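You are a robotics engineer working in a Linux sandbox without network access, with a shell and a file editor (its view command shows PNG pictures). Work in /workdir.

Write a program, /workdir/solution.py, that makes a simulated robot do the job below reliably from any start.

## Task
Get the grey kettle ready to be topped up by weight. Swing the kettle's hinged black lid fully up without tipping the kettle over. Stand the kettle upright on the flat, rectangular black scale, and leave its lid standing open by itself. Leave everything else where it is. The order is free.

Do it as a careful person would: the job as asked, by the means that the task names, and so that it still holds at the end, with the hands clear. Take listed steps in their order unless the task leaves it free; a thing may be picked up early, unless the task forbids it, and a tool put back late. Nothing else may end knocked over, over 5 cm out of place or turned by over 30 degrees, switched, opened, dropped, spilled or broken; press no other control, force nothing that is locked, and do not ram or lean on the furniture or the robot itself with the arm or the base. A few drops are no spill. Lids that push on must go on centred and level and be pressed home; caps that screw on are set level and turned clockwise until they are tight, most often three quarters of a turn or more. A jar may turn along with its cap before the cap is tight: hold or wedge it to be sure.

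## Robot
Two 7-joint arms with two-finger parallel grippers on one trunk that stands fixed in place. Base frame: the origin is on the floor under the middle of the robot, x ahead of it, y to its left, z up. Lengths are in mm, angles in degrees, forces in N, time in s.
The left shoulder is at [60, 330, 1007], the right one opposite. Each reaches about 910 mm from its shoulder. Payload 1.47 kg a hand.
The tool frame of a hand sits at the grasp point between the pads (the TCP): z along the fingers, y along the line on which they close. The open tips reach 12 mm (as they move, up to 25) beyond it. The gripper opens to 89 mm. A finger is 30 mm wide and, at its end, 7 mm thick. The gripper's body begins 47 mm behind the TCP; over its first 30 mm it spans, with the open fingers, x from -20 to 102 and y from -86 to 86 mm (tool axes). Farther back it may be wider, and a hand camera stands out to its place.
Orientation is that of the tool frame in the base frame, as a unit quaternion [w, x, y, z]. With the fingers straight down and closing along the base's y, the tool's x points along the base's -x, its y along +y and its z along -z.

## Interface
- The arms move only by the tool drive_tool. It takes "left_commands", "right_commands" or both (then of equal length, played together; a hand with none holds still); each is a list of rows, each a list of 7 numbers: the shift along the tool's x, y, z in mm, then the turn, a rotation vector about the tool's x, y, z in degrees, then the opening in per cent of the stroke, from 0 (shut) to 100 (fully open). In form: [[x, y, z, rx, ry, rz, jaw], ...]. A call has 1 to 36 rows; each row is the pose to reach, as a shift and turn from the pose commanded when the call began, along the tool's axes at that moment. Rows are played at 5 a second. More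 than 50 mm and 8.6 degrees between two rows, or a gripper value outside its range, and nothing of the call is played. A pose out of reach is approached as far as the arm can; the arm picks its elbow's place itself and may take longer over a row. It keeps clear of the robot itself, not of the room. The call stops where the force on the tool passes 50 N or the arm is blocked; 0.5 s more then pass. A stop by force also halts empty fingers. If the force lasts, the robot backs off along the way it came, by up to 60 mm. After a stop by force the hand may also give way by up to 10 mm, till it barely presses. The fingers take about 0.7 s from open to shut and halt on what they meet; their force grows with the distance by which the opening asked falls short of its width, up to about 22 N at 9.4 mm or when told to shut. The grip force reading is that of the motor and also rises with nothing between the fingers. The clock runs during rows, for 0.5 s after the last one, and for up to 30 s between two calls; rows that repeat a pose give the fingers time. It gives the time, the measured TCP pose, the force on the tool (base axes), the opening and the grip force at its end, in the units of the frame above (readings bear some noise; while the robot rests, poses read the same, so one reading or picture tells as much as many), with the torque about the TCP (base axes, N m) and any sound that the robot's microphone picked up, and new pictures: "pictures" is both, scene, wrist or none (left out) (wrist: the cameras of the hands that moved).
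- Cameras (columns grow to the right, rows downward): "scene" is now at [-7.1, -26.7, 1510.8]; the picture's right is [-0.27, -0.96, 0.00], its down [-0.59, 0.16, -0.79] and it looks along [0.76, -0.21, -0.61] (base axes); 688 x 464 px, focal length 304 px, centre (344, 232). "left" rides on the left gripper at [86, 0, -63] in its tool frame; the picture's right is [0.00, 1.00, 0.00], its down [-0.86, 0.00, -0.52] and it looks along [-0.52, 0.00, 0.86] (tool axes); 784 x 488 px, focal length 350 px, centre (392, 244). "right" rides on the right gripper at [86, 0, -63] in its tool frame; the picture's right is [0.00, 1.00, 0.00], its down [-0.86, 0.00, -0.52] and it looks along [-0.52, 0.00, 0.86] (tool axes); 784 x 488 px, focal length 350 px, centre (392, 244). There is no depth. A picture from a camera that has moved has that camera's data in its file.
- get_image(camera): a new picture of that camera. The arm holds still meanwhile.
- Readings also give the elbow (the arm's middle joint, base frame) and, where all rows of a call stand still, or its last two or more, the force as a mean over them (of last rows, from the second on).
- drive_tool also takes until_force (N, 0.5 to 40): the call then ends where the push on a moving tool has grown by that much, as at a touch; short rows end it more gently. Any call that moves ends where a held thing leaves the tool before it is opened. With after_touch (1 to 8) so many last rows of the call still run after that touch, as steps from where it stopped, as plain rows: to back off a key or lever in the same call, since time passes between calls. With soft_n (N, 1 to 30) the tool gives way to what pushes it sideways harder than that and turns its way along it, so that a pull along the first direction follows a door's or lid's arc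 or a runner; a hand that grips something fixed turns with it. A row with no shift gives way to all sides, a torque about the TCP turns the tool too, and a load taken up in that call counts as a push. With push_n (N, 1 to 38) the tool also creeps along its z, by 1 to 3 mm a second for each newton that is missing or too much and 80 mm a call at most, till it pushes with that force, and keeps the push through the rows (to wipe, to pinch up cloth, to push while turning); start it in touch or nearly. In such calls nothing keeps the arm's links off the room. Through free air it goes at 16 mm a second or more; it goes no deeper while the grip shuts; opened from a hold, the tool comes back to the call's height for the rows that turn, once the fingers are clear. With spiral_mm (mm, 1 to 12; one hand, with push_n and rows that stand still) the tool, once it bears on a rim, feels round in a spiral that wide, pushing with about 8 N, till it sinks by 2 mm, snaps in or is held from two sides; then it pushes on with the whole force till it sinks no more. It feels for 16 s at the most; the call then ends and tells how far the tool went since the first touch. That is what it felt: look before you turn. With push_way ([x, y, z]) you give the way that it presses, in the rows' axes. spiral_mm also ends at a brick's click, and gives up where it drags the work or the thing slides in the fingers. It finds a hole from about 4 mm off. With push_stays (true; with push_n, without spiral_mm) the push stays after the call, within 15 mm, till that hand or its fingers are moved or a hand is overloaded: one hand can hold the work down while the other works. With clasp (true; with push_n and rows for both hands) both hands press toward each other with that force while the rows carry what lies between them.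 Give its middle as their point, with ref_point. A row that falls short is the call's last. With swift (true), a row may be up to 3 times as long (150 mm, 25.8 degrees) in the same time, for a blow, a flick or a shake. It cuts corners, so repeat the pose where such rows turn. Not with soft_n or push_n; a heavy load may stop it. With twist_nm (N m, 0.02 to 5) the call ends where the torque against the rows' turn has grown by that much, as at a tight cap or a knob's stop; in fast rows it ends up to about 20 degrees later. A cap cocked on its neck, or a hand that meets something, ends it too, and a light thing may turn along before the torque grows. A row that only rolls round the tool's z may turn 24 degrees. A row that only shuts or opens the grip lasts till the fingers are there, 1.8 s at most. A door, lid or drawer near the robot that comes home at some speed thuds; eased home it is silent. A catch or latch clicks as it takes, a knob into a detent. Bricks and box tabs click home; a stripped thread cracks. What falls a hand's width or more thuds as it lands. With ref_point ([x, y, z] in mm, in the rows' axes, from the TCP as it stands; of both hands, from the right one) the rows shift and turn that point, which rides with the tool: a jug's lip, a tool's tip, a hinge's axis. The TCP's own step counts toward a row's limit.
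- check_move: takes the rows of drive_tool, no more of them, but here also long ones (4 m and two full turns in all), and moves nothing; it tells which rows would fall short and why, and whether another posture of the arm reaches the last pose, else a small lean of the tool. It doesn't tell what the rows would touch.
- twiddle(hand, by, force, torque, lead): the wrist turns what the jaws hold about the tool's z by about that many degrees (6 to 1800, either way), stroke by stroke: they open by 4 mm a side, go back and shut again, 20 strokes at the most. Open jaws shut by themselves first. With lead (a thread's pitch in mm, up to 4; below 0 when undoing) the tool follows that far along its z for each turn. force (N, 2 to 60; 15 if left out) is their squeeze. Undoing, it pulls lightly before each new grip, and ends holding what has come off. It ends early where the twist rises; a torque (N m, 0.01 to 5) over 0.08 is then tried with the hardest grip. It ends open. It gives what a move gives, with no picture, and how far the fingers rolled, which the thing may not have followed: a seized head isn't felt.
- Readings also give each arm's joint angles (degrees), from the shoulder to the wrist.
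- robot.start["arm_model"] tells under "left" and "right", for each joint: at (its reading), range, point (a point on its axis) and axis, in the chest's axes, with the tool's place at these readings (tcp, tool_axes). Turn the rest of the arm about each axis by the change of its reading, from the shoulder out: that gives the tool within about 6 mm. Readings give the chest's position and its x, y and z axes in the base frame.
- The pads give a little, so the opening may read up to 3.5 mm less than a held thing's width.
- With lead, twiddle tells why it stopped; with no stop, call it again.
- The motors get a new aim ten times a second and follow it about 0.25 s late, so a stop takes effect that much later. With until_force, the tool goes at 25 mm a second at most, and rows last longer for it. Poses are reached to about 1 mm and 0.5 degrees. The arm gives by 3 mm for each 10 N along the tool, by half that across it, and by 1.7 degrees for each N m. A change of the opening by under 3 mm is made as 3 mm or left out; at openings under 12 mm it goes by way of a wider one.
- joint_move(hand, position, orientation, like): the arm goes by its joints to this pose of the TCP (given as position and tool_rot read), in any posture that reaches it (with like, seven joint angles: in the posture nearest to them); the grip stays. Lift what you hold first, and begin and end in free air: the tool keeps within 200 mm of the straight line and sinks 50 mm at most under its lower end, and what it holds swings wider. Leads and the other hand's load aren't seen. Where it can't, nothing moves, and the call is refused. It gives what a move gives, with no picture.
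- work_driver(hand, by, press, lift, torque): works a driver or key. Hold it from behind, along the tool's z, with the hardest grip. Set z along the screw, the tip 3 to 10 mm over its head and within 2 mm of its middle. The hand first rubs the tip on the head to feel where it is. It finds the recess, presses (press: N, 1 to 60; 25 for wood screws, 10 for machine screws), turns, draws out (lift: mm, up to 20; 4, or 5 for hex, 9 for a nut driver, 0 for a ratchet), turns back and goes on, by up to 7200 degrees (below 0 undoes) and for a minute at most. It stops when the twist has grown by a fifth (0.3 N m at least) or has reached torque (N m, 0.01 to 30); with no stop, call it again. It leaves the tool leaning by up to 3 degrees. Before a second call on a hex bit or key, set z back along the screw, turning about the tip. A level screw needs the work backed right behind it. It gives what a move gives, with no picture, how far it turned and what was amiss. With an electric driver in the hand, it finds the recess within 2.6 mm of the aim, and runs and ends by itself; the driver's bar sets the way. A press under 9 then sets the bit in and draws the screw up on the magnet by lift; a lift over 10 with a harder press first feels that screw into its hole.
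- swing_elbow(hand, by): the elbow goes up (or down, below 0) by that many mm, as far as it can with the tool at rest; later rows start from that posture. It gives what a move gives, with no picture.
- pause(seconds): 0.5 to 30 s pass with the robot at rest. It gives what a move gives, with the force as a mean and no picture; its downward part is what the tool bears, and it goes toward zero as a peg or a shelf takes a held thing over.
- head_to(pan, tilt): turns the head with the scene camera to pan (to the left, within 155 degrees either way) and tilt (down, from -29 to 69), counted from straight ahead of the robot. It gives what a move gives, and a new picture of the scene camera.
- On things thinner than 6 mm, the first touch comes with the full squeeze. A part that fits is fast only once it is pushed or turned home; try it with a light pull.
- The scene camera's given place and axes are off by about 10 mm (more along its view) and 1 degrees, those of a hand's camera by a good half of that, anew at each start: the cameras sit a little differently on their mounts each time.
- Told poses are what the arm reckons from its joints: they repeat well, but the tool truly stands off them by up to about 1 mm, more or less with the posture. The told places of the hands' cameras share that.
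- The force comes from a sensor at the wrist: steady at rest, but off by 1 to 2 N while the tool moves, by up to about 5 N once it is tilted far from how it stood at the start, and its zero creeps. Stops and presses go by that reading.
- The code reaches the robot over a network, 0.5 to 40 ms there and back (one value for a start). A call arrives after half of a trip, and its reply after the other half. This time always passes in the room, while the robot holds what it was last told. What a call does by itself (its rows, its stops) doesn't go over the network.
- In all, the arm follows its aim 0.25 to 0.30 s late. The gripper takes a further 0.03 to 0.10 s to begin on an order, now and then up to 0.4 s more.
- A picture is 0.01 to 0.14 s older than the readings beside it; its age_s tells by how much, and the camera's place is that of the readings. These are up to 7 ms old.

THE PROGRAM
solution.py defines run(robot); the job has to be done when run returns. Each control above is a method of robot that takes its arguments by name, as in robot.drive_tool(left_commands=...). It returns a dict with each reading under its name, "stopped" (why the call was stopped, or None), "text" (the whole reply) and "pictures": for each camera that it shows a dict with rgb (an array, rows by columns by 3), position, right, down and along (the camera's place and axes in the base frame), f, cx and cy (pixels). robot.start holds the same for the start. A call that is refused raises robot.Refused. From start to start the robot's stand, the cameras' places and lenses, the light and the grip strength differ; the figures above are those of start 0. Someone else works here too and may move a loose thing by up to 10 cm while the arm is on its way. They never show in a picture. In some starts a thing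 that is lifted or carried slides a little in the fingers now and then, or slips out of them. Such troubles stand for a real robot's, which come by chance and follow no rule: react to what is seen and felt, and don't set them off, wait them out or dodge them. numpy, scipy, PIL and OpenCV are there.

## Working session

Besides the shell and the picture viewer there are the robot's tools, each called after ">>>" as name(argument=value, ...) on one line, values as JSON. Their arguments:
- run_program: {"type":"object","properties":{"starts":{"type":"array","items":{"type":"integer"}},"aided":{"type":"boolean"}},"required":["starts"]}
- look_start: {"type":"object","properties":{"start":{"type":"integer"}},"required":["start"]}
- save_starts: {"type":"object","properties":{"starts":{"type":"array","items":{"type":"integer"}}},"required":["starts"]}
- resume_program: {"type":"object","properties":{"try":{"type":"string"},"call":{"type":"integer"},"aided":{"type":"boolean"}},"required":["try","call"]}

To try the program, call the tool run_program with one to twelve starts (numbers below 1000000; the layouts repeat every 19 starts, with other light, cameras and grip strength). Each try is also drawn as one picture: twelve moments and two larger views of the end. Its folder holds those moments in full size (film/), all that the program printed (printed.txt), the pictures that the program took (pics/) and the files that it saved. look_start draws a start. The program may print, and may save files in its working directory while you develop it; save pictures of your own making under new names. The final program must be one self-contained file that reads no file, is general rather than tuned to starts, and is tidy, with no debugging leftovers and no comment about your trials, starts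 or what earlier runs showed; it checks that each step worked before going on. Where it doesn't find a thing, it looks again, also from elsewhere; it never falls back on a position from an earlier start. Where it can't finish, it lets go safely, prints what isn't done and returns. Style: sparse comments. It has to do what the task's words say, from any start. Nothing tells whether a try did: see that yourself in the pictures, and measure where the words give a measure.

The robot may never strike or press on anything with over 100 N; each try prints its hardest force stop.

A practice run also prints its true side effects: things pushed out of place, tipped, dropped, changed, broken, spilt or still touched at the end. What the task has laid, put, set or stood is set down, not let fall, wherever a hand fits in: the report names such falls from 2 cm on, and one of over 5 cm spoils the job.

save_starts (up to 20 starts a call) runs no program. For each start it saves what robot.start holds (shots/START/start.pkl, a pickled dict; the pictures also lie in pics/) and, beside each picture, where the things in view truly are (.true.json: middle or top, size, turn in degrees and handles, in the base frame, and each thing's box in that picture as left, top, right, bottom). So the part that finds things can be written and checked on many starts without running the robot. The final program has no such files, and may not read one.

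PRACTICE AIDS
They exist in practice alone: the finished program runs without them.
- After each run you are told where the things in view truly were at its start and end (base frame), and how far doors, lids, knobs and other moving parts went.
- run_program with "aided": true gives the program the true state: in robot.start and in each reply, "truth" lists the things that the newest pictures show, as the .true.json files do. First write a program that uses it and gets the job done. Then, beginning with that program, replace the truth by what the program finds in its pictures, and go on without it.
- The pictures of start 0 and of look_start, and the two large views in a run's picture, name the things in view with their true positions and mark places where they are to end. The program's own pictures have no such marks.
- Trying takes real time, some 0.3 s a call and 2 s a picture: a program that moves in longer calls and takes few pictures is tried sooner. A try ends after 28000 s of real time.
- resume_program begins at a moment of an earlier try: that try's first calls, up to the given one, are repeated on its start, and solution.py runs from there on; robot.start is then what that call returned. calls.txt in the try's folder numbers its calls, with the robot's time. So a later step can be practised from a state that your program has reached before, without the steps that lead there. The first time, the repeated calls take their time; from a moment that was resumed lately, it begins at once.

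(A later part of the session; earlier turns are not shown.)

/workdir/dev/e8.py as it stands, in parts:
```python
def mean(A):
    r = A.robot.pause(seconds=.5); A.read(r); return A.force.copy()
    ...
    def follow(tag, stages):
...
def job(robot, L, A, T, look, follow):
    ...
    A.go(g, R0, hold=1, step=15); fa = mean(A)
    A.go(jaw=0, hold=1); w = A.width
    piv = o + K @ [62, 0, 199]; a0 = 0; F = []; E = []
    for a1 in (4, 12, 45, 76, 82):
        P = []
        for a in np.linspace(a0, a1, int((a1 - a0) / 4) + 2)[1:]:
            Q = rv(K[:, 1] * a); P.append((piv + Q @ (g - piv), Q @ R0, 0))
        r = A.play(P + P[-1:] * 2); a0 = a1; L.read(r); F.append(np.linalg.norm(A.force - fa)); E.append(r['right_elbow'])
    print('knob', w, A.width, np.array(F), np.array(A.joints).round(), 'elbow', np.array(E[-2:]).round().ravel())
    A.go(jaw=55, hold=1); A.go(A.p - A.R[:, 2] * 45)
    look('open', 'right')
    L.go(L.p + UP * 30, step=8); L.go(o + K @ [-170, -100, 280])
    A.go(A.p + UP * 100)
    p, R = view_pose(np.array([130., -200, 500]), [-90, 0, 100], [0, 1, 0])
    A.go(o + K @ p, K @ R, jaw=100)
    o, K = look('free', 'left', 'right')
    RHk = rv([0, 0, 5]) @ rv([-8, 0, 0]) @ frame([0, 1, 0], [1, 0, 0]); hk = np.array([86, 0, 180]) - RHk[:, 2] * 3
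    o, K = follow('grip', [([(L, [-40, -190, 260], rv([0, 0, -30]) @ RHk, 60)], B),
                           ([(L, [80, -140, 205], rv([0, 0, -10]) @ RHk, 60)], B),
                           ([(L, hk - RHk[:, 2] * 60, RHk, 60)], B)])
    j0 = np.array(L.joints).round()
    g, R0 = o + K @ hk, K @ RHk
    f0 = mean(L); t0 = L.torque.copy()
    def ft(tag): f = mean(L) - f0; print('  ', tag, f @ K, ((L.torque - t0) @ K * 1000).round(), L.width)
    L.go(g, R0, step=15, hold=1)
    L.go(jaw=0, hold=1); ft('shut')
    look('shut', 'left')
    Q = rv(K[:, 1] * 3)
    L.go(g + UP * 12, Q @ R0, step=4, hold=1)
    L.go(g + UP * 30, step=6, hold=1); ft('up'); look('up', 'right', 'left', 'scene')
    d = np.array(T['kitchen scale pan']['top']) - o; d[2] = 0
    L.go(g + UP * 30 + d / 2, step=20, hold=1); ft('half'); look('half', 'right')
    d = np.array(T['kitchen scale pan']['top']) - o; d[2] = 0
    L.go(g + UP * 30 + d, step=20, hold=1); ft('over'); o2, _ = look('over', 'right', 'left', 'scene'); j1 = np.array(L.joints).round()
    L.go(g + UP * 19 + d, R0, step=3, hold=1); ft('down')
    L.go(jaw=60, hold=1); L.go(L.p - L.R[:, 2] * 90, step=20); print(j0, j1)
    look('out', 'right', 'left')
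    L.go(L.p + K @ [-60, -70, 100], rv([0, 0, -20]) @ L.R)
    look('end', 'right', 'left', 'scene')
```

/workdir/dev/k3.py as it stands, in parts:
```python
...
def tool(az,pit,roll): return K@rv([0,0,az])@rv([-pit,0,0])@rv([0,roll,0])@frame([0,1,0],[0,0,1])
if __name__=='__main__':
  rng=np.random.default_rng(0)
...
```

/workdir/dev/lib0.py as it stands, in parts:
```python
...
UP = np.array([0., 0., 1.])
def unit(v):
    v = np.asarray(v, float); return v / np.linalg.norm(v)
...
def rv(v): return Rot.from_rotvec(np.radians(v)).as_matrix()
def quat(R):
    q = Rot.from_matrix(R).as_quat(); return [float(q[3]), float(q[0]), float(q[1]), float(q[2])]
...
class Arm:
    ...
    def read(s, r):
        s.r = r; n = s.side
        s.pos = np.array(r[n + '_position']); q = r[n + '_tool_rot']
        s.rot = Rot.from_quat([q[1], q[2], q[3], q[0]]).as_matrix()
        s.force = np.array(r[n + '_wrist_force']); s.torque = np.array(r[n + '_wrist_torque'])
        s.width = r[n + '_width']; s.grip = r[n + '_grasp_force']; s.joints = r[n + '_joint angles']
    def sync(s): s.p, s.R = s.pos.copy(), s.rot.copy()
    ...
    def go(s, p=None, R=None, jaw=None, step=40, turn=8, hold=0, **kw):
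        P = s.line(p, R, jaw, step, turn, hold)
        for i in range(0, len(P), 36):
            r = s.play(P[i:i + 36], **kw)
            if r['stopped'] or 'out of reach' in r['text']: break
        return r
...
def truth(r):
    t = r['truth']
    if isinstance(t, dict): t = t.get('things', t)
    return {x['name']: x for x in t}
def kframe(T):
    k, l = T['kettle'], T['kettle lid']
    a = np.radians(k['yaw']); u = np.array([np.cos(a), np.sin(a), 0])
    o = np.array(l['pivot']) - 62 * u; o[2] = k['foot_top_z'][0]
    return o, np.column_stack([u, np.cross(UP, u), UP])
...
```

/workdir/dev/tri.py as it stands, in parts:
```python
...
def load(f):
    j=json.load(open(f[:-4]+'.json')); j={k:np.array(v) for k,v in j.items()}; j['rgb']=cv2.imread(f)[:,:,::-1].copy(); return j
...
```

View /workdir/pics/z.png

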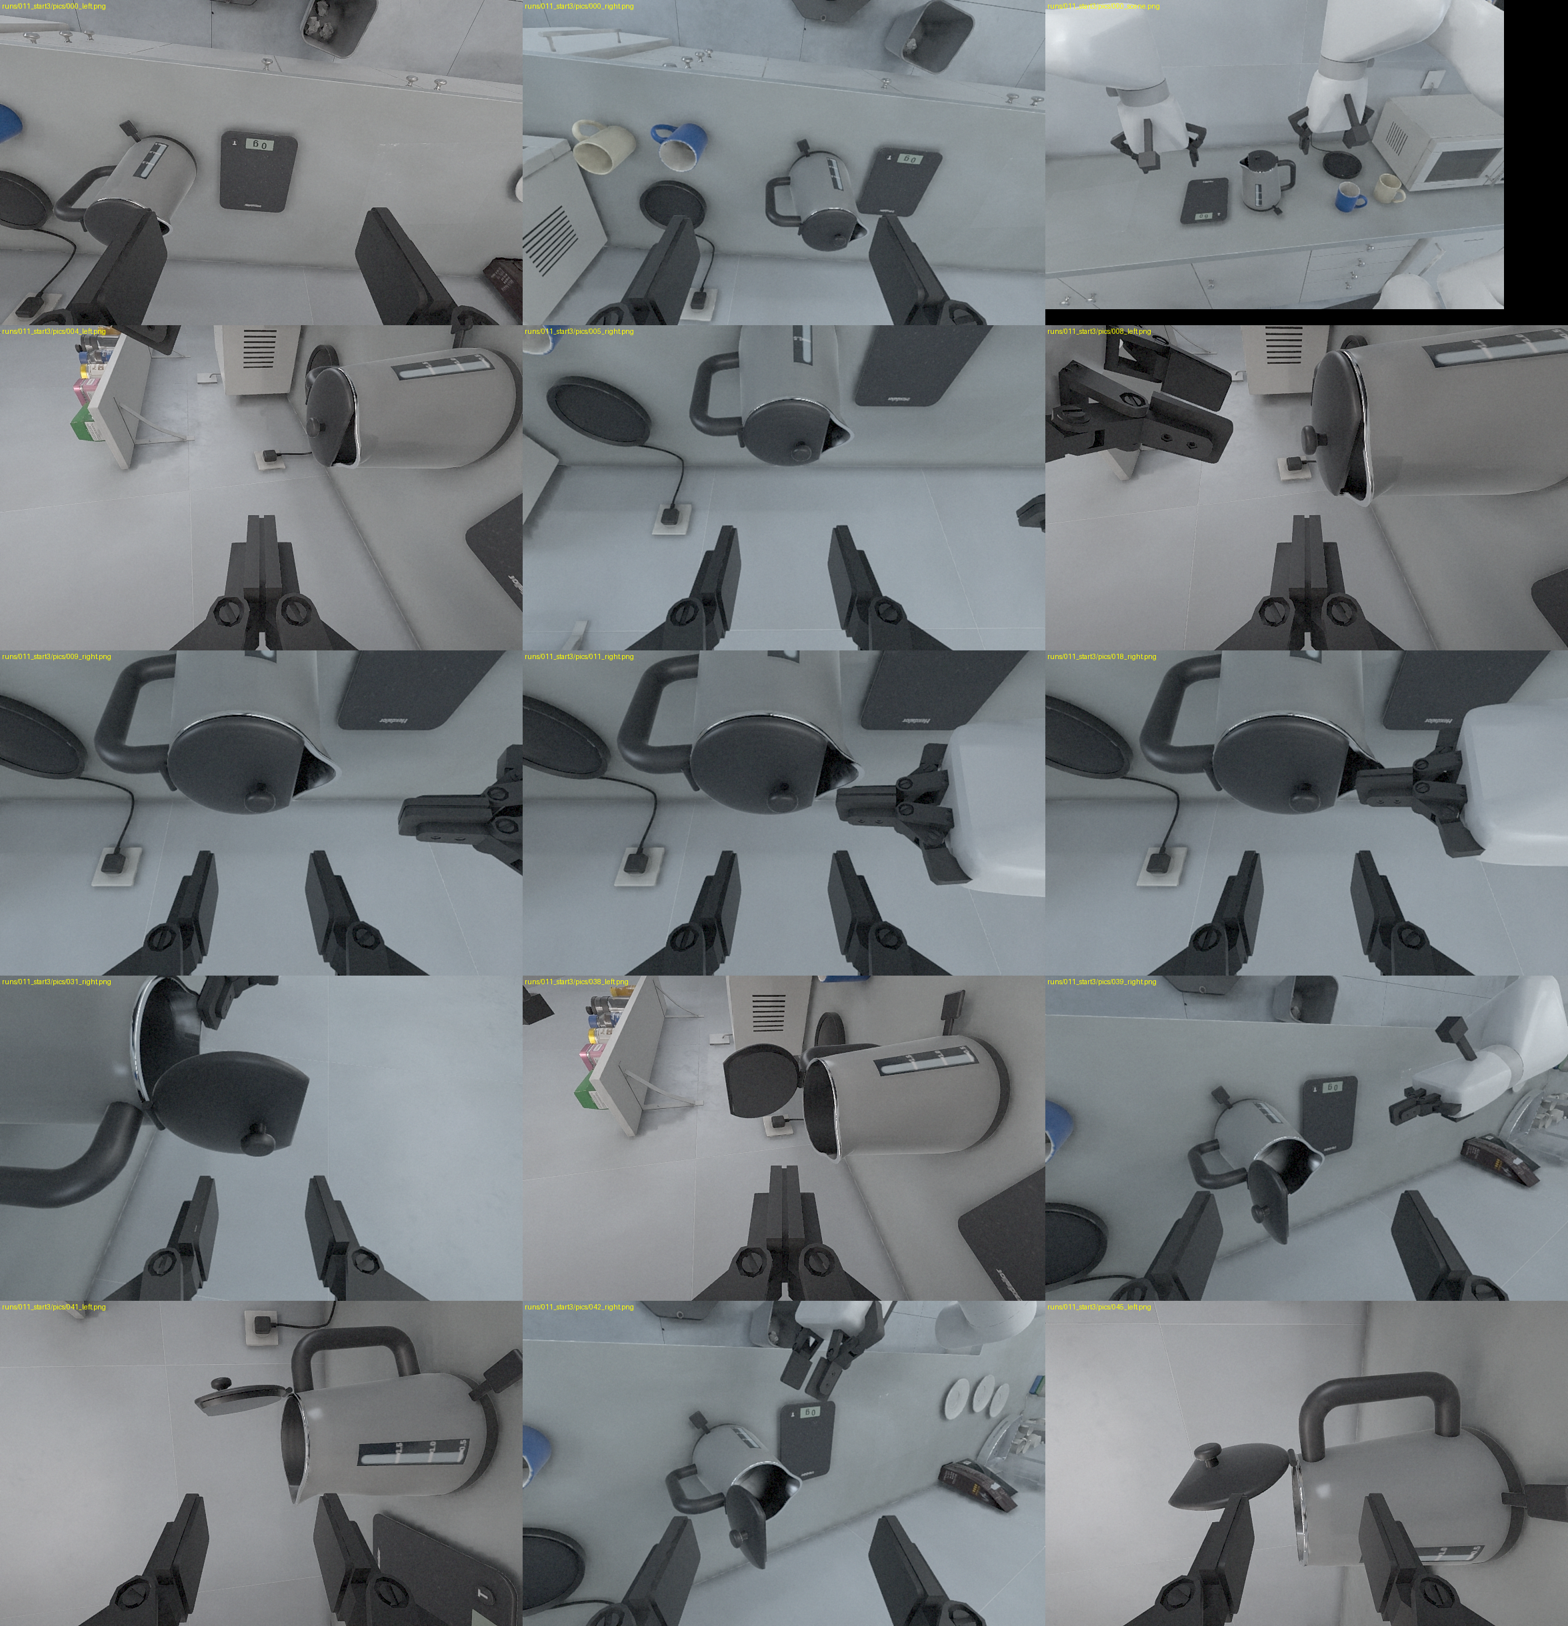

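```bash
cd /workdir; python3 - <<'EOF'
s=open('dev/e8.py').read()
s=s.replace("""    L.go(L.p + UP * 30, step=8); L.go(o + K @ [-170, -100, 280])
""","""    L.go(L.p + UP * 30, step=8); L.go(o + K @ [-170, -60, 280]); L.go(o + K @ [-190, -90, 420])
""")
s=s.replace("""    o, K = follow('grip', [([(L, [-40, -190, 260], rv([0, 0, -30]) @ RHk, 60)], B),
                           ([(L, [80, -140, 205], rv([0, 0, -10]) @ RHk, 60)], B),
""","""    RF = rv([0, 0, -15]) @ rv([-22, 0, 0]) @ RHk
    try:
        r = robot.joint_move(hand='left', position=list(map(float, o + K @ [20, -170, 390])), orientation=quat(K @ RF), like=[110, 25, -55, 110, -85, 50, 50])
        L.read(r); L.sync(); print('jm', np.round(L.joints), r['stopped'], r['time_s'])
    except robot.Refused as e: print('refused', e); return
    o, K = follow('grip', [([(L, [20, -170, 390], RF, 60)], B),
                           ([(L, [60, -175, 290], rv([0, 0, -12]) @ rv([-12, 0, 0]) @ RHk, 60)], ('left',)),
                           ([(L, [85, -140, 210], rv([0, 0, -8]) @ RHk, 60)], B),
""")
s=s.replace("Q = rv(K[:, 1] * 3)","Q = rv(K[:, 1] * 4.5)")
s=s.replace("""    L.go(g + UP * 19 + d, R0, step=3, hold=1); ft('down')
""","""    z0 = L.p[2]; L.go(L.p - UP * 24, step=2, until_force=6.5); ft('down %.1f' % (z0 - L.p[2]))
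    for _ in range(5):
        if (mean(L) - f0)[2] > -2: break
        L.go(L.p - UP * 1.5); ft('more')
""")
s=s.replace("L.go(L.p + K @ [-60, -70, 100], rv([0, 0, -20]) @ L.R)","L.go(L.p + K @ [0, -50, 60])")
s=s.replace("print('knob', w, A.width, np.array(F), np.array(A.joints).round(), 'elbow', np.array(E[-2:]).round().ravel())","print('knob', w, A.width, np.array(F), np.array(A.joints).round())")
open('dev/e9.py','w').write(s)
EOF
cat dev/lib0.py dev/e9.py > solution.py; python3 -c "import ast;ast.parse(open('solution.py').read())"
```

```text
(no output)
```

>>> run_program(starts=[0,1,4,9,12], aided=true)

```text
start 0: the program ran to its end; ended at 84 s after 78 calls; force stops 0; side effects: none; picture: runs/012_start0/film.png
truly, at the start (base frame, mm): kettle lid middle [639.0, -139.0, 972.0], turned to -0.0 degrees (shut 0.0, open 82.0); kettle middle [636.0, -167.0, 871.0], turned -95.0 degrees; kitchen scale pan top [675.0, 82.0, 791.0], turned -95.0 degrees
truly, at the end (base frame, mm): kettle lid middle [672.0, 37.0, 1047.0], turned to 81.9 degrees (shut 0.0, open 82.0); kettle middle [673.0, 59.0, 889.0], turned -95.0 degrees; kettle switch middle [575.0, 43.0, 813.0], turned to 0.0 degrees (shut 0.0, open 14.0); kitchen scale tare button middle [567.0, 36.0, 792.0], slid to -0.0 (shut 0.0, open 2.0); kitchen scale middle [657.0, 83.0, 782.0], turned -95.0 degrees
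truly, parts that move: kettle lid turns from 0 (shut) to 82 (open) degrees: -0 at the start, -0 to 82 on the way, 81.9 at the end; kitchen scale tare button slides from 0 (shut) to 2 (open) mm: -0 at the start, -0 to -0 on the way, -0 at the end; kettle switch turns from 0 (shut) to 14 (open) degrees: -0 at the start, -0 to -0 on the way, 0 at the end; top cutlery unit drawer slides from 0 (shut) to 437 (open) mm: 0 at the start, 0 to 0 on the way, 0 at the end
lid0 [636.0, -167.0, 871.0] -95.0 0 773.0 0 [675.0, 82.0, 791.0] -95.0
press 211.9 [-1.4  2.2 12.8]
knob 23.9 23.9 [4.7 5.5 4.6 4.5 4.8] [ -82.   82.   92.  132.  -30.    6. -147.]
open [636.0, -167.0, 871.0] -95.0 0 773.0 82 [675.0, 82.0, 791.0] -95.0
jm [ 64.   0.  -6. 106. -64.  42. -10.] None 50.3
   shut [ 0.2  0.3 -0.2] [ 75. -54.  50.] 25.2
   up [ 0.   0.  -8.8] [ -32. -555.  -10.] 25.6
up [637.0, -162.0, 904.0] -95.0 4 798.0 82 [675.0, 82.0, 791.0] -95.0
   half [ 0.1  0.2 -9.1] [  -2. -552.   10.] 25.6
half [654.0, -53.0, 905.0] -95.0 4 799.0 82 [675.0, 82.0, 791.0] -95.0
   over [ 0.2  0.2 -8.8] [ -33. -545.   40.] 25.6
over [672.0, 55.0, 905.0] -95.0 4 799.0 82 [675.0, 82.0, 791.0] -95.0
   down 14.0 [ 0.5  0.9 -4.6] [ 122. -481.   20.] 25.6
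   more [ 0.6  1.  -1.6] [  48. -437.   40.] 25.6
[  62.   43.   -1.   83. -101.   62.   37.] [  48.   24.  -11.  109. -123.   46.   50.]
out [673.0, 59.0, 889.0] -95.0 0 791.0 82 [675.0, 82.0, 791.0] -95.0

start 1: the program ran to its end; ended at 75 s after 78 calls; force stops 0; side effects: none; picture: runs/012_start1/film.png
truly, at the start (base frame, mm): kettle lid middle [576.0, -69.0, 972.0], turned to -0.0 degrees (shut 0.0, open 82.0); kettle middle [574.0, -97.0, 871.0], turned -94.0 degrees; kitchen scale pan top [609.0, 153.0, 791.0], turned -94.0 degrees; kitchen scale tare button middle [502.0, 105.0, 792.0], slid to -0.0 (shut 0.0, open 2.0)
truly, at the end (base frame, mm): kettle lid middle [607.0, 105.0, 1047.0], turned to 81.8 degrees (shut 0.0, open 82.0); kettle middle [608.0, 127.0, 889.0], turned -94.0 degrees; kettle switch middle [510.0, 111.0, 813.0], turned to 0.0 degrees (shut 0.0, open 14.0); kitchen scale tare button middle [502.0, 105.0, 792.0], slid to -0.0 (shut 0.0, open 2.0); kitchen scale middle [591.0, 154.0, 782.0], turned -94.0 degrees
truly, parts that move: kettle lid turns from 0 (shut) to 82 (open) degrees: -0 at the start, -0 to 82 on the way, 81.8 at the end; kitchen scale tare button slides from 0 (shut) to 2 (open) mm: -0 at the start, -0 to -0 on the way, -0 at the end; kettle switch turns from 0 (shut) to 14 (open) degrees: -0 at the start, -0 to -0 on the way, 0 at the end; top cutlery unit drawer slides from 0 (shut) to 437 (open) mm: 0 at the start, 0 to 0 on the way, 0 at the end
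lid0 [574.0, -97.0, 871.0] -94.0 0 773.0 0 [609.0, 153.0, 791.0] -94.0
press 212.1 [-0.9  1.2 14.5]
knob 24.1 24.1 [9.3 4.8 5.7 6.9 9.4] [  99.  -73.  -80.  146.   11.  -10. -176.]
open [573.0, -97.0, 871.0] -94.0 0 773.0 82 [609.0, 153.0, 791.0] -94.0
jm [116. -24. -43. 122. -80.  64.  -2.] None 42.9
   shut [-0.1 -0.7  0. ] [  -1. -130.  -30.] 25.2
   up [-0.2 -0.2 -9.1] [  10. -571.  -20.] 25.6
up [575.0, -92.0, 905.0] -94.0 4 799.0 82 [609.0, 153.0, 791.0] -94.0
   half [-0.2  0.1 -8.2] [-140. -581.  -20.] 25.6
half [592.0, 16.0, 905.0] -96.0 4 798.0 82 [609.0, 153.0, 791.0] -94.0
   over [ 0.1  0.1 -8.7] [ -61. -566.   20.] 25.6
over [609.0, 126.0, 906.0] -96.0 4 798.0 82 [609.0, 153.0, 791.0] -94.0
   down 14.3 [ 0.7 -0.4 -5.5] [  23. -620.  -20.] 25.6
   more [ 0.9 -1.  -1.8] [  28. -539.  -10.] 25.6
[100.  37. -44. 106. -88.  48.  48.] [  96.   19.  -63.  128. -126.   40.   64.]
out [608.0, 127.0, 889.0] -94.0 0 791.0 82 [609.0, 153.0, 791.0] -94.0

start 4: the program ran to its end; ended at 87 s after 88 calls; force stops 0; side effects: none; picture: runs/012_start4/film.png
truly, at the start (base frame, mm): kettle lid middle [644.0, -88.0, 972.0], turned to -0.0 degrees (shut 0.0, open 82.0); kettle middle [644.0, -116.0, 871.0], turned -90.0 degrees; kitchen scale pan top [661.0, 135.0, 791.0], turned -90.0 degrees
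truly, at the end (base frame, mm): kettle lid middle [666.0, 91.0, 1047.0], turned to 81.8 degrees (shut 0.0, open 82.0); kettle middle [663.0, 112.0, 889.0], turned -82.0 degrees; kettle switch middle [570.0, 75.0, 813.0], turned to 0.0 degrees (shut 0.0, open 14.0); kitchen scale tare button middle [557.0, 80.0, 792.0], slid to -0.0 (shut 0.0, open 2.0); kitchen scale middle [643.0, 135.0, 782.0], turned -90.0 degrees
truly, parts that move: kettle lid turns from 0 (shut) to 82 (open) degrees: -0 at the start, -0 to 82 on the way, 81.8 at the end; kitchen scale tare button slides from 0 (shut) to 2 (open) mm: -0 at the start, -0 to -0 on the way, -0 at the end; kettle switch turns from 0 (shut) to 14 (open) degrees: -0 at the start, -0 to -0 on the way, 0 at the end
lid0 [644.0, -116.0, 871.0] -90.0 0 773.0 0 [661.0, 135.0, 791.0] -90.0
press 210.9 [-0.7  0.8 13.2]
knob 24.1 24.1 [5.1 5.1 4.3 2.7 3.2] [ -73.   81.   92.  127.  -24.    7. -152.]
open [644.0, -116.0, 871.0] -90.0 0 773.0 82 [661.0, 135.0, 791.0] -90.0
jm [113.  -5. -53. 109. -68.  49.  -7.] None 46.2
grip2 [718.0, -68.0, 871.0] -83.0 0 773.0 82 [661.0, 135.0, 791.0] -90.0
   shut [-0.4 -0.2  0. ] [ -73. -434.    0.] 24.9
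shut [718.0, -69.0, 871.0] -83.0 0 773.0 82 [661.0, 135.0, 791.0] -90.0
   up [-0.2  0.3 -8.5] [ -52. -588.   10.] 24.9
up [717.0, -62.0, 906.0] -83.0 5 799.0 82 [661.0, 135.0, 791.0] -90.0
   half [ 0.  0. -9.] [  20. -577.   10.] 24.9
half [689.0, 24.0, 906.0] -83.0 5 798.0 82 [661.0, 135.0, 791.0] -90.0
   over [-0.1  0.1 -8.6] [ -42. -589.    0.] 24.9
over [662.0, 109.0, 905.0] -83.0 5 797.0 82 [661.0, 135.0, 791.0] -90.0
   down 13.0 [ 0.3  0.7 -4.8] [ 117. -528.   10.] 24.9
   more [ 0.9  0.8 -1.9] [ 114. -548.   30.] 24.9
[ 83.  60. -54.  78. -59.  38.  29.] [ 94.  54. -76. 108. -87.  16.  53.]
out [663.0, 112.0, 889.0] -82.0 0 791.0 82 [661.0, 135.0, 791.0] -90.0

start 9: the program ran to its end; ended at 80 s after 78 calls; force stops 0; side effects: none; picture: runs/012_start9/film.png
truly, at the start (base frame, mm): kettle lid middle [617.0, -14.0, 972.0], turned to -0.0 degrees (shut 0.0, open 82.0); kettle middle [618.0, -42.0, 871.0], turned -87.0 degrees; kitchen scale pan top [623.0, 210.0, 791.0], turned -87.0 degrees; kitchen scale tare button middle [522.0, 150.0, 792.0], slid to -0.0 (shut 0.0, open 2.0)
truly, at the end (base frame, mm): kettle lid middle [628.0, 162.0, 1047.0], turned to 81.9 degrees (shut 0.0, open 82.0); kettle middle [626.0, 184.0, 889.0], turned -86.0 degrees; kettle switch middle [531.0, 153.0, 813.0], turned to 0.0 degrees (shut 0.0, open 14.0); kitchen scale tare button middle [522.0, 150.0, 792.0], slid to -0.0 (shut 0.0, open 2.0); kitchen scale middle [605.0, 209.0, 782.0], turned -87.0 degrees
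truly, parts that move: kettle lid turns from 0 (shut) to 82 (open) degrees: -0 at the start, -0 to 82 on the way, 81.9 at the end; kitchen scale tare button slides from 0 (shut) to 2 (open) mm: -0 at the start, -0 to -0 on the way, -0 at the end; kettle switch turns from 0 (shut) to 14 (open) degrees: -0 at the start, -0 to -0 on the way, 0 at the end; top cutlery unit drawer slides from 0 (shut) to 437 (open) mm: 0 at the start, 0 to 0 on the way, 0 at the end
lid0 [618.0, -42.0, 871.0] -87.0 0 773.0 0 [623.0, 210.0, 791.0] -87.0
press 212.2 [-2.   1.2 14.7]
knob 23.9 23.9 [4.3 4.  3.8 7.9 7.3] [ -66.   77.   91.  130.  -22.   -2. -151.]
open [618.0, -42.0, 871.0] -87.0 0 773.0 82 [623.0, 210.0, 791.0] -87.0
jm [112. -23. -45. 120. -79.  64.  -2.] None 45.7
   shut [-0.  -0.5 -1.6] [ 18. 149.   0.] 26.0
shut [619.0, -42.0, 871.0] -87.0 0 773.0 82 [623.0, 210.0, 791.0] -87.0
   up [ 0.2  0.1 -9. ] [  -9. -560.   30.] 26.0
up [618.0, -38.0, 904.0] -87.0 3 801.0 82 [623.0, 210.0, 791.0] -87.0
   half [-0.1  0.2 -9.1] [ -10. -570.    0.] 26.0
half [621.0, 72.0, 904.0] -87.0 3 801.0 82 [623.0, 210.0, 791.0] -87.0
   over [-0.3  0.3 -9. ] [ -30. -569.  -50.] 26.0
over [625.0, 182.0, 904.0] -87.0 3 801.0 82 [623.0, 210.0, 791.0] -87.0
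   down 13.6 [ 0.3  0.8 -5.9] [ 125. -487.   40.] 26.0
   more [ 0.4 -0.1 -2.1] [  97. -446.   10.] 26.0
[ 94.  38. -45. 105. -86.  48.  47.] [  92.   21.  -64.  128. -124.   40.   64.]
out [626.0, 184.0, 889.0] -86.0 0 791.0 82 [623.0, 210.0, 791.0] -87.0

start 12: the program ran to its end; ended at 83 s after 84 calls; force stops 0; side effects: none; picture: runs/012_start12/film.png
truly, at the start (base frame, mm): kettle lid middle [651.0, -23.0, 972.0], turned to -0.0 degrees (shut 0.0, open 82.0); kettle middle [652.0, -51.0, 871.0], turned -86.0 degrees; kitchen scale pan top [653.0, 201.0, 791.0], turned -86.0 degrees
truly, at the end (base frame, mm): kettle lid middle [657.0, 152.0, 1047.0], turned to 81.8 degrees (shut 0.0, open 82.0); kettle middle [657.0, 173.0, 889.0], turned -89.0 degrees; kettle switch middle [560.0, 148.0, 813.0], turned to 0.0 degrees (shut 0.0, open 14.0); kitchen scale tare button middle [553.0, 139.0, 792.0], slid to -0.0 (shut 0.0, open 2.0); kitchen scale middle [635.0, 199.0, 782.0], turned -86.0 degrees
truly, parts that move: kettle lid turns from 0 (shut) to 82 (open) degrees: -0 at the start, -0 to 82 on the way, 81.8 at the end; kitchen scale tare button slides from 0 (shut) to 2 (open) mm: -0 at the start, -0 to -0 on the way, -0 at the end; kettle switch turns from 0 (shut) to 14 (open) degrees: -0 at the start, -0 to -0 on the way, 0 at the end; top cutlery unit drawer slides from 0 (shut) to 437 (open) mm: 0 at the start, 0 to 0 on the way, 0 at the end
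lid0 [652.0, -51.0, 871.0] -86.0 0 773.0 0 [653.0, 201.0, 791.0] -86.0
press 212.7 [-1.2  0.8 13.5]
knob 23.9 23.9 [8.8 5.2 4.5 7.  7.3] [ -62.   74.   93.  122.    7.    4. -177.]
open [653.0, -52.0, 871.0] -86.0 0 773.0 82 [653.0, 201.0, 791.0] -86.0
jm [113. -15. -52. 114. -76.  57.  -3.] None 43.8
   shut [-0.5  0.  -5.7] [-47.  43. -10.] 26.0
shut [653.0, -53.0, 872.0] -86.0 1 773.0 82 [653.0, 201.0, 791.0] -86.0
   up [ 0.   0.1 -9. ] [ -14. -490.   10.] 28.3
up [654.0, -53.0, 899.0] -90.0 5 790.0 82 [653.0, 201.0, 791.0] -86.0
   half [-0.1 -0.1 -8.7] [ -56. -507.  -30.] 28.3
half [655.0, 57.0, 899.0] -90.0 5 790.0 82 [653.0, 201.0, 791.0] -86.0
   over [ 0.2  0.5 -8.7] [ -56. -507.   30.] 28.3
over [656.0, 168.0, 898.0] -90.0 5 789.0 82 [653.0, 201.0, 791.0] -86.0
   down 6.3 [-0.2  0.3 -7. ] [ -75. -205.   40.] 28.1
   more [ 1.3  0.  -4. ] [-104.  -53.   50.] 28.1
   more [ 1.7  0.2 -2.3] [-49. 154.  10.] 28.1
   more [ 1.6 -0.1 -1.4] [ -3. 251. -30.] 27.6
[ 90.  44. -47.  97. -80.  44.  42.] [  88.   31.  -64.  119. -120.   32.   66.]
out [657.0, 173.0, 889.0] -89.0 0 791.0 82 [653.0, 201.0, 791.0] -86.0
```

```bash
cd /workdir; cat > /tmp/a.py <<'EOF'
import sys; sys.path.insert(0,'/workdir/dev')
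from lib0 import *
import cv2
log=pickle.load(open('/workdir/runs/012_start0/log.pkl','rb'))
print([(i,e['tag'],e['cam']) for i,e in enumerate(log)])
ims=[]
for e in (log[-1],log[0],log[11]):
    p=e['r']['pictures']['left']
    a=(255*(p['rgb']/255)**.5).astype('uint8')
    ims.append(a)
out=[cv2.resize(ims[0][290:488,110:330],None,fx=3,fy=3,interpolation=cv2.INTER_CUBIC),cv2.resize(ims[1][270:468,310:470],None,fx=3,fy=3,interpolation=cv2.INTER_CUBIC),cv2.resize(ims[2][280:478,170:330],None,fx=3,fy=3,interpolation=cv2.INTER_CUBIC)]
cv2.imwrite('/workdir/pics/z.png',np.hstack(out)[:,:,::-1])
p=log[-1]['r']['pictures']['left']; print({k:v for k,v in p.items() if k!='rgb'})
EOF
python3 /tmp/a.py
```

```text
[(0, 'lid0', 'left'), (1, 'lid0', 'right'), (2, 'lid1', 'left'), (3, 'lid1', 'right'), (4, 'lid2', 'right'), (5, 'pressed', 'right'), (6, 'open', 'right'), (7, 'free', 'left'), (8, 'free', 'right'), (9, 'grip0', 'left'), (10, 'grip0', 'right'), (11, 'grip1', 'left'), (12, 'grip2', 'left'), (13, 'grip2', 'right'), (14, 'grip3', 'left'), (15, 'grip3', 'right'), (16, 'shut', 'left'), (17, 'up', 'right'), (18, 'up', 'left'), (19, 'up', 'scene'), (20, 'half', 'right'), (21, 'over', 'right'), (22, 'over', 'left'), (23, 'over', 'scene'), (24, 'out', 'right'), (25, 'out', 'left'), (26, 'end', 'right'), (27, 'end', 'left'), (28, 'end', 'scene'), (29, 'start', 'all')]
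{'position': array([ 288.1,  118. , 1263.6]), 'right': array([0., 1., 0.]), 'down': array([ 0.9, -0. ,  0.5]), 'along': array([ 0.5,  0. , -0.9]), 'f': 350.5, 'cx': 392.0, 'cy': 244.0, 'age_s': 0.044}
```

View /workdir/pics/z.png

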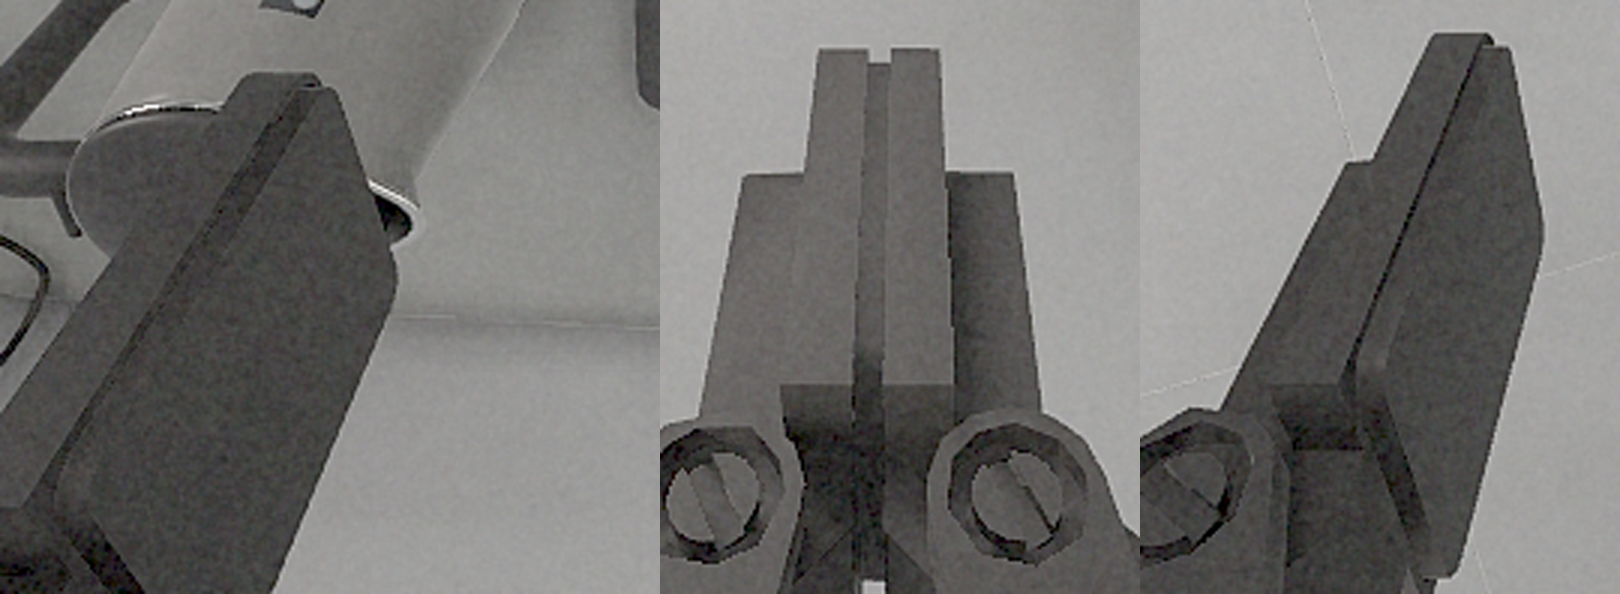

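```bash
cd /workdir; cat > dev/model0.py <<'EOF'
import numpy as np
P0 = dict(
 pad_x=14., pad_t=2., pad_z=-1., pl_x=15., pl_y=7., pl_z=0., bk_x=15., bk_y=13., bk_z=-18., gap=0., pl_r=2., pad_r=2.,
 foot_r=78., foot_r2=78., foot_h=10., b_r0=76., b_r1=77., b_r2=70., b_r3=62., top=196.,
 lid_u=0., lid_r=60., lid_z0=197.5, lid_z1=201., lid_r2=52., lid_z2=205., lid_r3=30., lid_z3=209.5, lid_z4=211., chord=-44., lid_rb=58.,
 kn_u=-14., kn_r=12.3, kn_z0=221., kn_z1=225., kn_z2=229., kn_r0=9., kn_r2=9.5, kn_z3=230., st_r=5.,
 h0u=60., h0z=179., h1u=95., h1z=183., h2u=108., h2z=181., h3u=118., h3z=173., h4u=122., h4z=160., h5u=127., h5z=70., h6u=124., h6z=57., h7u=116., h7z=48., h8u=104., h8z=44., h9u=70., h9z=38., h_r=11., h_v=11.,
 g_az=-108., g_w=11., g_z0=40., g_z1=150., g_r0=77., g_r1=68.,
 sw_az=-61.5, sw_r0=95., sw_r1=128., sw_w=14., sw_z0=21., sw_z1=26., hg_r=4., hg_v=14., pv_u=62., pv_z=199.)
def box(x, y, z):
    return np.array(np.meshgrid(x, y, z), float).reshape(3, -1).T
def turned(profile, u=0., n=40):
    a = np.linspace(0, 2 * np.pi, n, endpoint=False)
    return np.vstack([np.column_stack([u + r * np.cos(a), r * np.sin(a), 0 * a + z]) for r, z in profile])
def rz(d):
    c, s = np.cos(np.radians(d)), np.sin(np.radians(d)); return np.array([[c, -s, 0], [s, c, 0], [0, 0, 1]])
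def kettle(p):
    class q: pass
    q.__dict__; g = p.__getitem__
    parts = []
    parts.append((turned([(g('b_r0'), g('foot_h')), (g('b_r1'), 25), (g('b_r2'), 115), (g('b_r3'), g('top'))]), 0, 0))
    parts.append((turned([(g('foot_r'), 0), (g('foot_r2'), g('foot_h'))]), 1, 0))
    lid = turned([(g('lid_rb'), g('lid_z0')), (g('lid_r'), g('lid_z1')), (g('lid_r2'), g('lid_z2')), (g('lid_r3'), g('lid_z3')), (8, g('lid_z4'))], g('lid_u'))
    lid[:, 0] = np.maximum(lid[:, 0], g('chord'))
    parts.append((lid, 1, 1))
    parts.append((turned([(g('kn_r0'), g('kn_z0')), (g('kn_r'), g('kn_z1')), (g('kn_r2'), g('kn_z2')), (4, g('kn_z3'))], g('kn_u'), 16), 1, 1))
    parts.append((turned([(g('st_r'), 208), (g('st_r'), 222)], g('kn_u'), 12), 1, 1))
    path = np.array([[g(f'h{i}u'), 0, g(f'h{i}z')] for i in range(10)])
    d = np.diff(path, axis=0); d /= np.linalg.norm(d, axis=1)[:, None]
    t = np.vstack([d[:1], d[1:] + d[:-1], d[-1:]]); t /= np.linalg.norm(t, axis=1)[:, None]
    a = np.linspace(0, 2 * np.pi, 16, endpoint=False)[:, None]
    rings = [c + g('h_r') * np.cos(a) * np.cross(w, [0, 1, 0]) + g('h_v') * np.sin(a) * [0, 1, 0] for c, w in zip(path, t)]
    parts += [(np.vstack(rings[i:i + 2]), 1, 0) for i in range(9)]
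    ga = np.vstack([box([g('g_r0') - 4, g('g_r0')], [-g('g_w'), g('g_w')], [g('g_z0')]), box([g('g_r1') - 4, g('g_r1')], [-g('g_w'), g('g_w')], [g('g_z1')])])
    parts.append((ga @ rz(g('g_az')).T, 1, 0))
    parts.append((box([g('sw_r0'), g('sw_r1')], [-g('sw_w'), g('sw_w')], [g('sw_z0'), g('sw_z1')]) @ rz(g('sw_az')).T, 1, 0))
    parts.append((turned([(g('hg_r'), -g('hg_v')), (g('hg_r'), g('hg_v'))], 0, 12)[:, [0, 2, 1]] + [g('pv_u'), 0, g('pv_z')], 1, 0))
    return parts
def tip(w): return np.sqrt(55 ** 2 - (w / 2 - 8.93) ** 2) - 30.04
def fingers(p, w):
    g = p.__getitem__; z = tip(w); y = w / 2 + g('gap'); parts = []
    def plate(x, ys, z1, r, z0): return np.vstack([box([-x, x], ys, [z0, z1 - r]), box([r - x, x - r], ys, [z1])])
    for s in (-1, 1):
        parts.append((plate(g('pad_x'), [s * y, s * (y + g('pad_t'))], z + g('pad_z'), g('pad_r'), z - 36), 1, 0))
        parts.append((plate(g('pl_x'), [s * (y + g('pad_t')), s * (y + g('pl_y'))], z + g('pl_z'), g('pl_r'), z - 36), 1, 0))
        parts.append((box([-g('bk_x'), g('bk_x')], [s * (y + g('pl_y')), s * (y + g('bk_y'))], [z - 36, z + g('bk_z')]), 1, 0))
    return parts
EOF
cat > dev/fit0.py <<'EOF'
import sys, pickle, cv2, glob
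sys.path.insert(0, '/workdir/dev')
from lib0 import *
import model0 as M
from scipy.spatial import ConvexHull
def planes(P):
    return np.unique(ConvexHull(P).equations.round(5), axis=0)
def build(parts): return [(P, planes(P), b, l) for P, b, l in parts]
class Shot:
    def __init__(s, pic, tool, fix=None):
        s.pic, s.tool = pic, tool
        s.grey = cv2.GaussianBlur(pic['rgb'].astype('f4').mean(2), (0, 0), .8)
        s.f, s.c = pic['f'], np.array([pic['cx'], pic['cy']]) - .5
        s.mask = np.zeros(s.grey.shape, 'u1'); s.set(np.zeros(6) if fix is None else fix)
    def set(s, fix):
        R = s.tool[1]; pic = s.pic
        s.eye = np.array(pic['position']) + R @ fix[:3]
        s.axes = rv(R @ fix[3:]) @ np.column_stack([pic['right'], pic['down'], pic['along']])
    def project(s, P):
        X = (P - s.eye) @ s.axes
        return s.c + s.f * X[..., :2] / np.maximum(X[..., 2:], 1)
    def rays(s, uv): return np.column_stack([(uv - s.c) / s.f, np.ones(len(uv))]) @ s.axes.T
    def hide(s, P):
        P = P[(P - s.eye) @ s.axes[:, 2] > 15]
        if len(P) > 2: cv2.fillConvexPoly(s.mask, cv2.convexHull(s.project(P).astype('i4')), 1)
    def hide_hand(s, p, R, w, own):
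        z = M.tip(w)
        for k in (-1, 1):
            s.hide(p + np.vstack([M.box([-18, 18], [k * (w / 2 - 2), k * (w / 2 + 11)], [z + 3]), M.box([-18, 18], [k * (w / 2 - 2), k * (w / 2 + 18)], [z - 17, z - 45])]) @ R.T)
            s.hide(p + np.vstack([M.box([-20, 22], [k * (w / 2 - 2), k * (w / 2 + 24)], [z - 34]), M.box([-20, 22], [0, k * 80], [-60])]) @ R.T)
        if not own:
            s.hide(p + M.box([-45, 45], [-65, 65], [-55, -300]) @ R.T); s.hide(p + M.box([0, 108], [-20, 20], [-42, -110]) @ R.T)
def place(parts, pose, piv):
    o, R, lid = pose; Q = rv([0, lid, 0])
    return [(R @ Q, o + R @ (piv - Q @ piv)) if l else (R, o) for _, _, _, l in parts]
def cast(parts, places, eye, rays):
    depth = []
    for (P, pl, b, l), (R, t) in zip(parts, places):
        gap = pl[:, :3] @ ((eye - t) @ R) + pl[:, 3]
        rate = rays @ R @ pl[:, :3].T
        s = -gap / np.where(rate == 0, 1e-9, rate)
        enter = np.where(rate < 0, s, 0).max(1); leave = np.where(rate >= 0, s, np.inf).min(1)
        depth.append(np.where(enter < leave, enter, np.inf))
    depth = np.array(depth)
    return np.where(np.isfinite(depth.min(0)), depth.argmin(0), -1)
def outline(shot, parts, pose, piv, step=5, masked=True):
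    places = place(parts, pose, piv); out = []
    for k, ((P, pl, b, l), (R, t)) in enumerate(zip(parts, places)):
        W = P @ R.T + t
        if not b or ((W - shot.eye) @ shot.axes[:, 2]).min() < 10: continue
        uv = shot.project(W); i = cv2.convexHull(uv.astype('f4'), returnPoints=False)[:, 0]; j = np.roll(i, -1)
        d = uv[j] - uv[i]; ln = np.linalg.norm(d, axis=1); cum = np.r_[0, np.cumsum(ln)]
        s = np.arange(step / 2, cum[-1], step); e = np.searchsorted(cum, s) - 1; fr = (s - cum[e]) / ln[e]
        X = W[i[e]] + fr[:, None] * (W[j[e]] - W[i[e]]); n = d[e, ::-1] * [1, -1] / ln[e, None]
        out.append(np.column_stack([X, n, 0 * fr + k, i[e], j[e], fr]))
    out = np.vstack(out); uv = shot.project(out[:, :3]); h, w = shot.grey.shape
    ok = (uv > 4).all(1) & (uv < [w - 5, h - 5]).all(1); out, uv = out[ok], uv[ok]
    if masked: ok = shot.mask[uv[:, 1].astype(int), uv[:, 0].astype(int)] == 0; out, uv = out[ok], uv[ok]
    if not len(out): return out
    n = out[:, 3:5]; black = np.array([p[2] for p in parts] + [0], bool)
    hit = cast(parts, places, shot.eye, shot.rays(np.vstack([uv - .5 * n, uv + .7 * n, uv + 3 * n]))).reshape(3, -1)
    return out[(hit[0] == out[:, 5]) & ~black[hit[1]] & ~black[hit[2]]]
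def edges(shot, uv, n, reach):
    s = np.arange(-reach - 3, reach + 4.)
    g = (uv[:, None] + s[None, :, None] * n[:, None]).astype('f4')
    I = cv2.remap(shot.grey, g, None, cv2.INTER_LINEAR, borderMode=cv2.BORDER_REPLICATE)
    d = (I[:, 4:-2] - I[:, 2:-4])
    rel = (I[:, 5:-1] - I[:, 1:-5]) / (I[:, 5:-1] + 8)
    full = I[:, 2:] - I[:, :-2]
    peak = (d >= full[:, 1:-3]) & (d >= full[:, 3:-1])
    k = np.argmax(peak * np.minimum(rel, .4) * np.exp(-.7 * (s[3:-3] / reach) ** 2), 1); r = np.arange(len(uv))
    a, b, c = full[r, k + 1], full[r, k + 2], full[r, k + 3]
    off = s[3:-3][k] + np.clip(.5 * (a - c) / np.minimum(a - 2 * b + c, -1e-6), -.5, .5)
    return off, peak[r, k] & (rel[r, k] > .15)
def entries(run):
    log = pickle.load(open(run + '/log.pkl', 'rb')); out = []; T = {}
    st = log[-1]['r']; T = truth(st)
    arms = {s: (np.array(st[s + '_position']), Rot.from_quat(np.roll(st[s + '_tool_rot'], -1)).as_matrix(), st[s + '_width'], st[s + '_joint angles']) for s in ('left', 'right')}
    for c in ('left', 'right'): out.append(dict(tag='start', cam=c, pic=st['pictures'][c], arms=arms, T=dict(T)))
    for e in log[:-1]:
        T.update(truth(e['r']))
        if e['cam'] != 'scene': out.append(dict(tag=e['tag'], cam=e['cam'], pic=e['r']['pictures'][e['cam']], arms=e['arms'], T=dict(T)))
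    return out
def shot_of(e, fix=None):
    a = e['arms'][e['cam']]; s = Shot(e['pic'], a, fix)
    for side, b in e['arms'].items(): s.hide_hand(b[0], b[1], b[2], side == e['cam'])
    return s
def true_pose(T):
    k, l = T['kettle'], T['kettle lid']; ax = unit(l['axis']); a = (np.arctan2(-ax[0], ax[1]) + np.radians(k['yaw'])) / 2
    u = np.array([np.cos(a), np.sin(a), 0])
    o = (np.array(l['pivot']) - 58.3 * u + np.array(k['centre']) - 28.2 * u) / 2; o[2] = k['foot_top_z'][0]
    return o, np.column_stack([u, np.cross(UP, u), UP]), l['now']
def draw(shot, outs, z=1):
    im = cv2.resize((255 * (shot.pic['rgb'] / 255) ** .6).astype('u1'), None, fx=z, fy=z, interpolation=cv2.INTER_CUBIC)
    for out in outs:
        for u, v in (shot.project(out[:, :3]) + .5) * z: im[int(v), int(u)] = (255, 0, 0); im[int(v) - 1:int(v) + 1, int(u) - 1:int(u) + 1] = (255, 0, 0)
    cv2.drawContours(im, cv2.findContours(cv2.resize(shot.mask, None, fx=z, fy=z), cv2.RETR_LIST, 1)[0], -1, (0, 160, 0), 1)
    return im
if __name__ == '__main__':
    E = entries('/workdir/runs/012_start0'); kp = build(M.kettle(M.P0)); ims = []
    for i in (2, 3, 5, 9, 13, 14):
        e = E[i]; s = shot_of(e); a = e['arms'][e['cam']]
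        ims.append(draw(s, [outline(s, kp, true_pose(e['T']), np.array([62, 0, 199.])), outline(s, build(M.fingers(M.P0, a[2])), (a[0], a[1], 0), np.zeros(3), masked=False)]))
    cv2.imwrite('/workdir/pics/z.png', np.vstack([np.hstack(ims[i:i + 2]) for i in (0, 2, 4)])[:, :, ::-1])
    T = E[0]['T']; print(T['kettle lid'], T['kettle'])
EOF
python3 dev/fit0.py
```

```text
{'name': 'kettle lid', 'centre': [639.0, -139.0, 972.0], 'handles': [[640.0, -123.0, 995.0]], 'moves': 'turns', 'axis': [1.0, -0.09, 0.0], 'pivot': [634.0, -197.0, 972.0], 'now': -0.0, 'shut_open': [0.0, 82.0]} {'name': 'kettle', 'centre': [636.0, -167.0, 871.0], 'size': [219.0, 156.0, 196.0], 'yaw': -95.0, 'tilt': 0, 'foot_top_z': [773.0, 969.0], 'handles': [[628.0, -260.0, 886.0]]}
```

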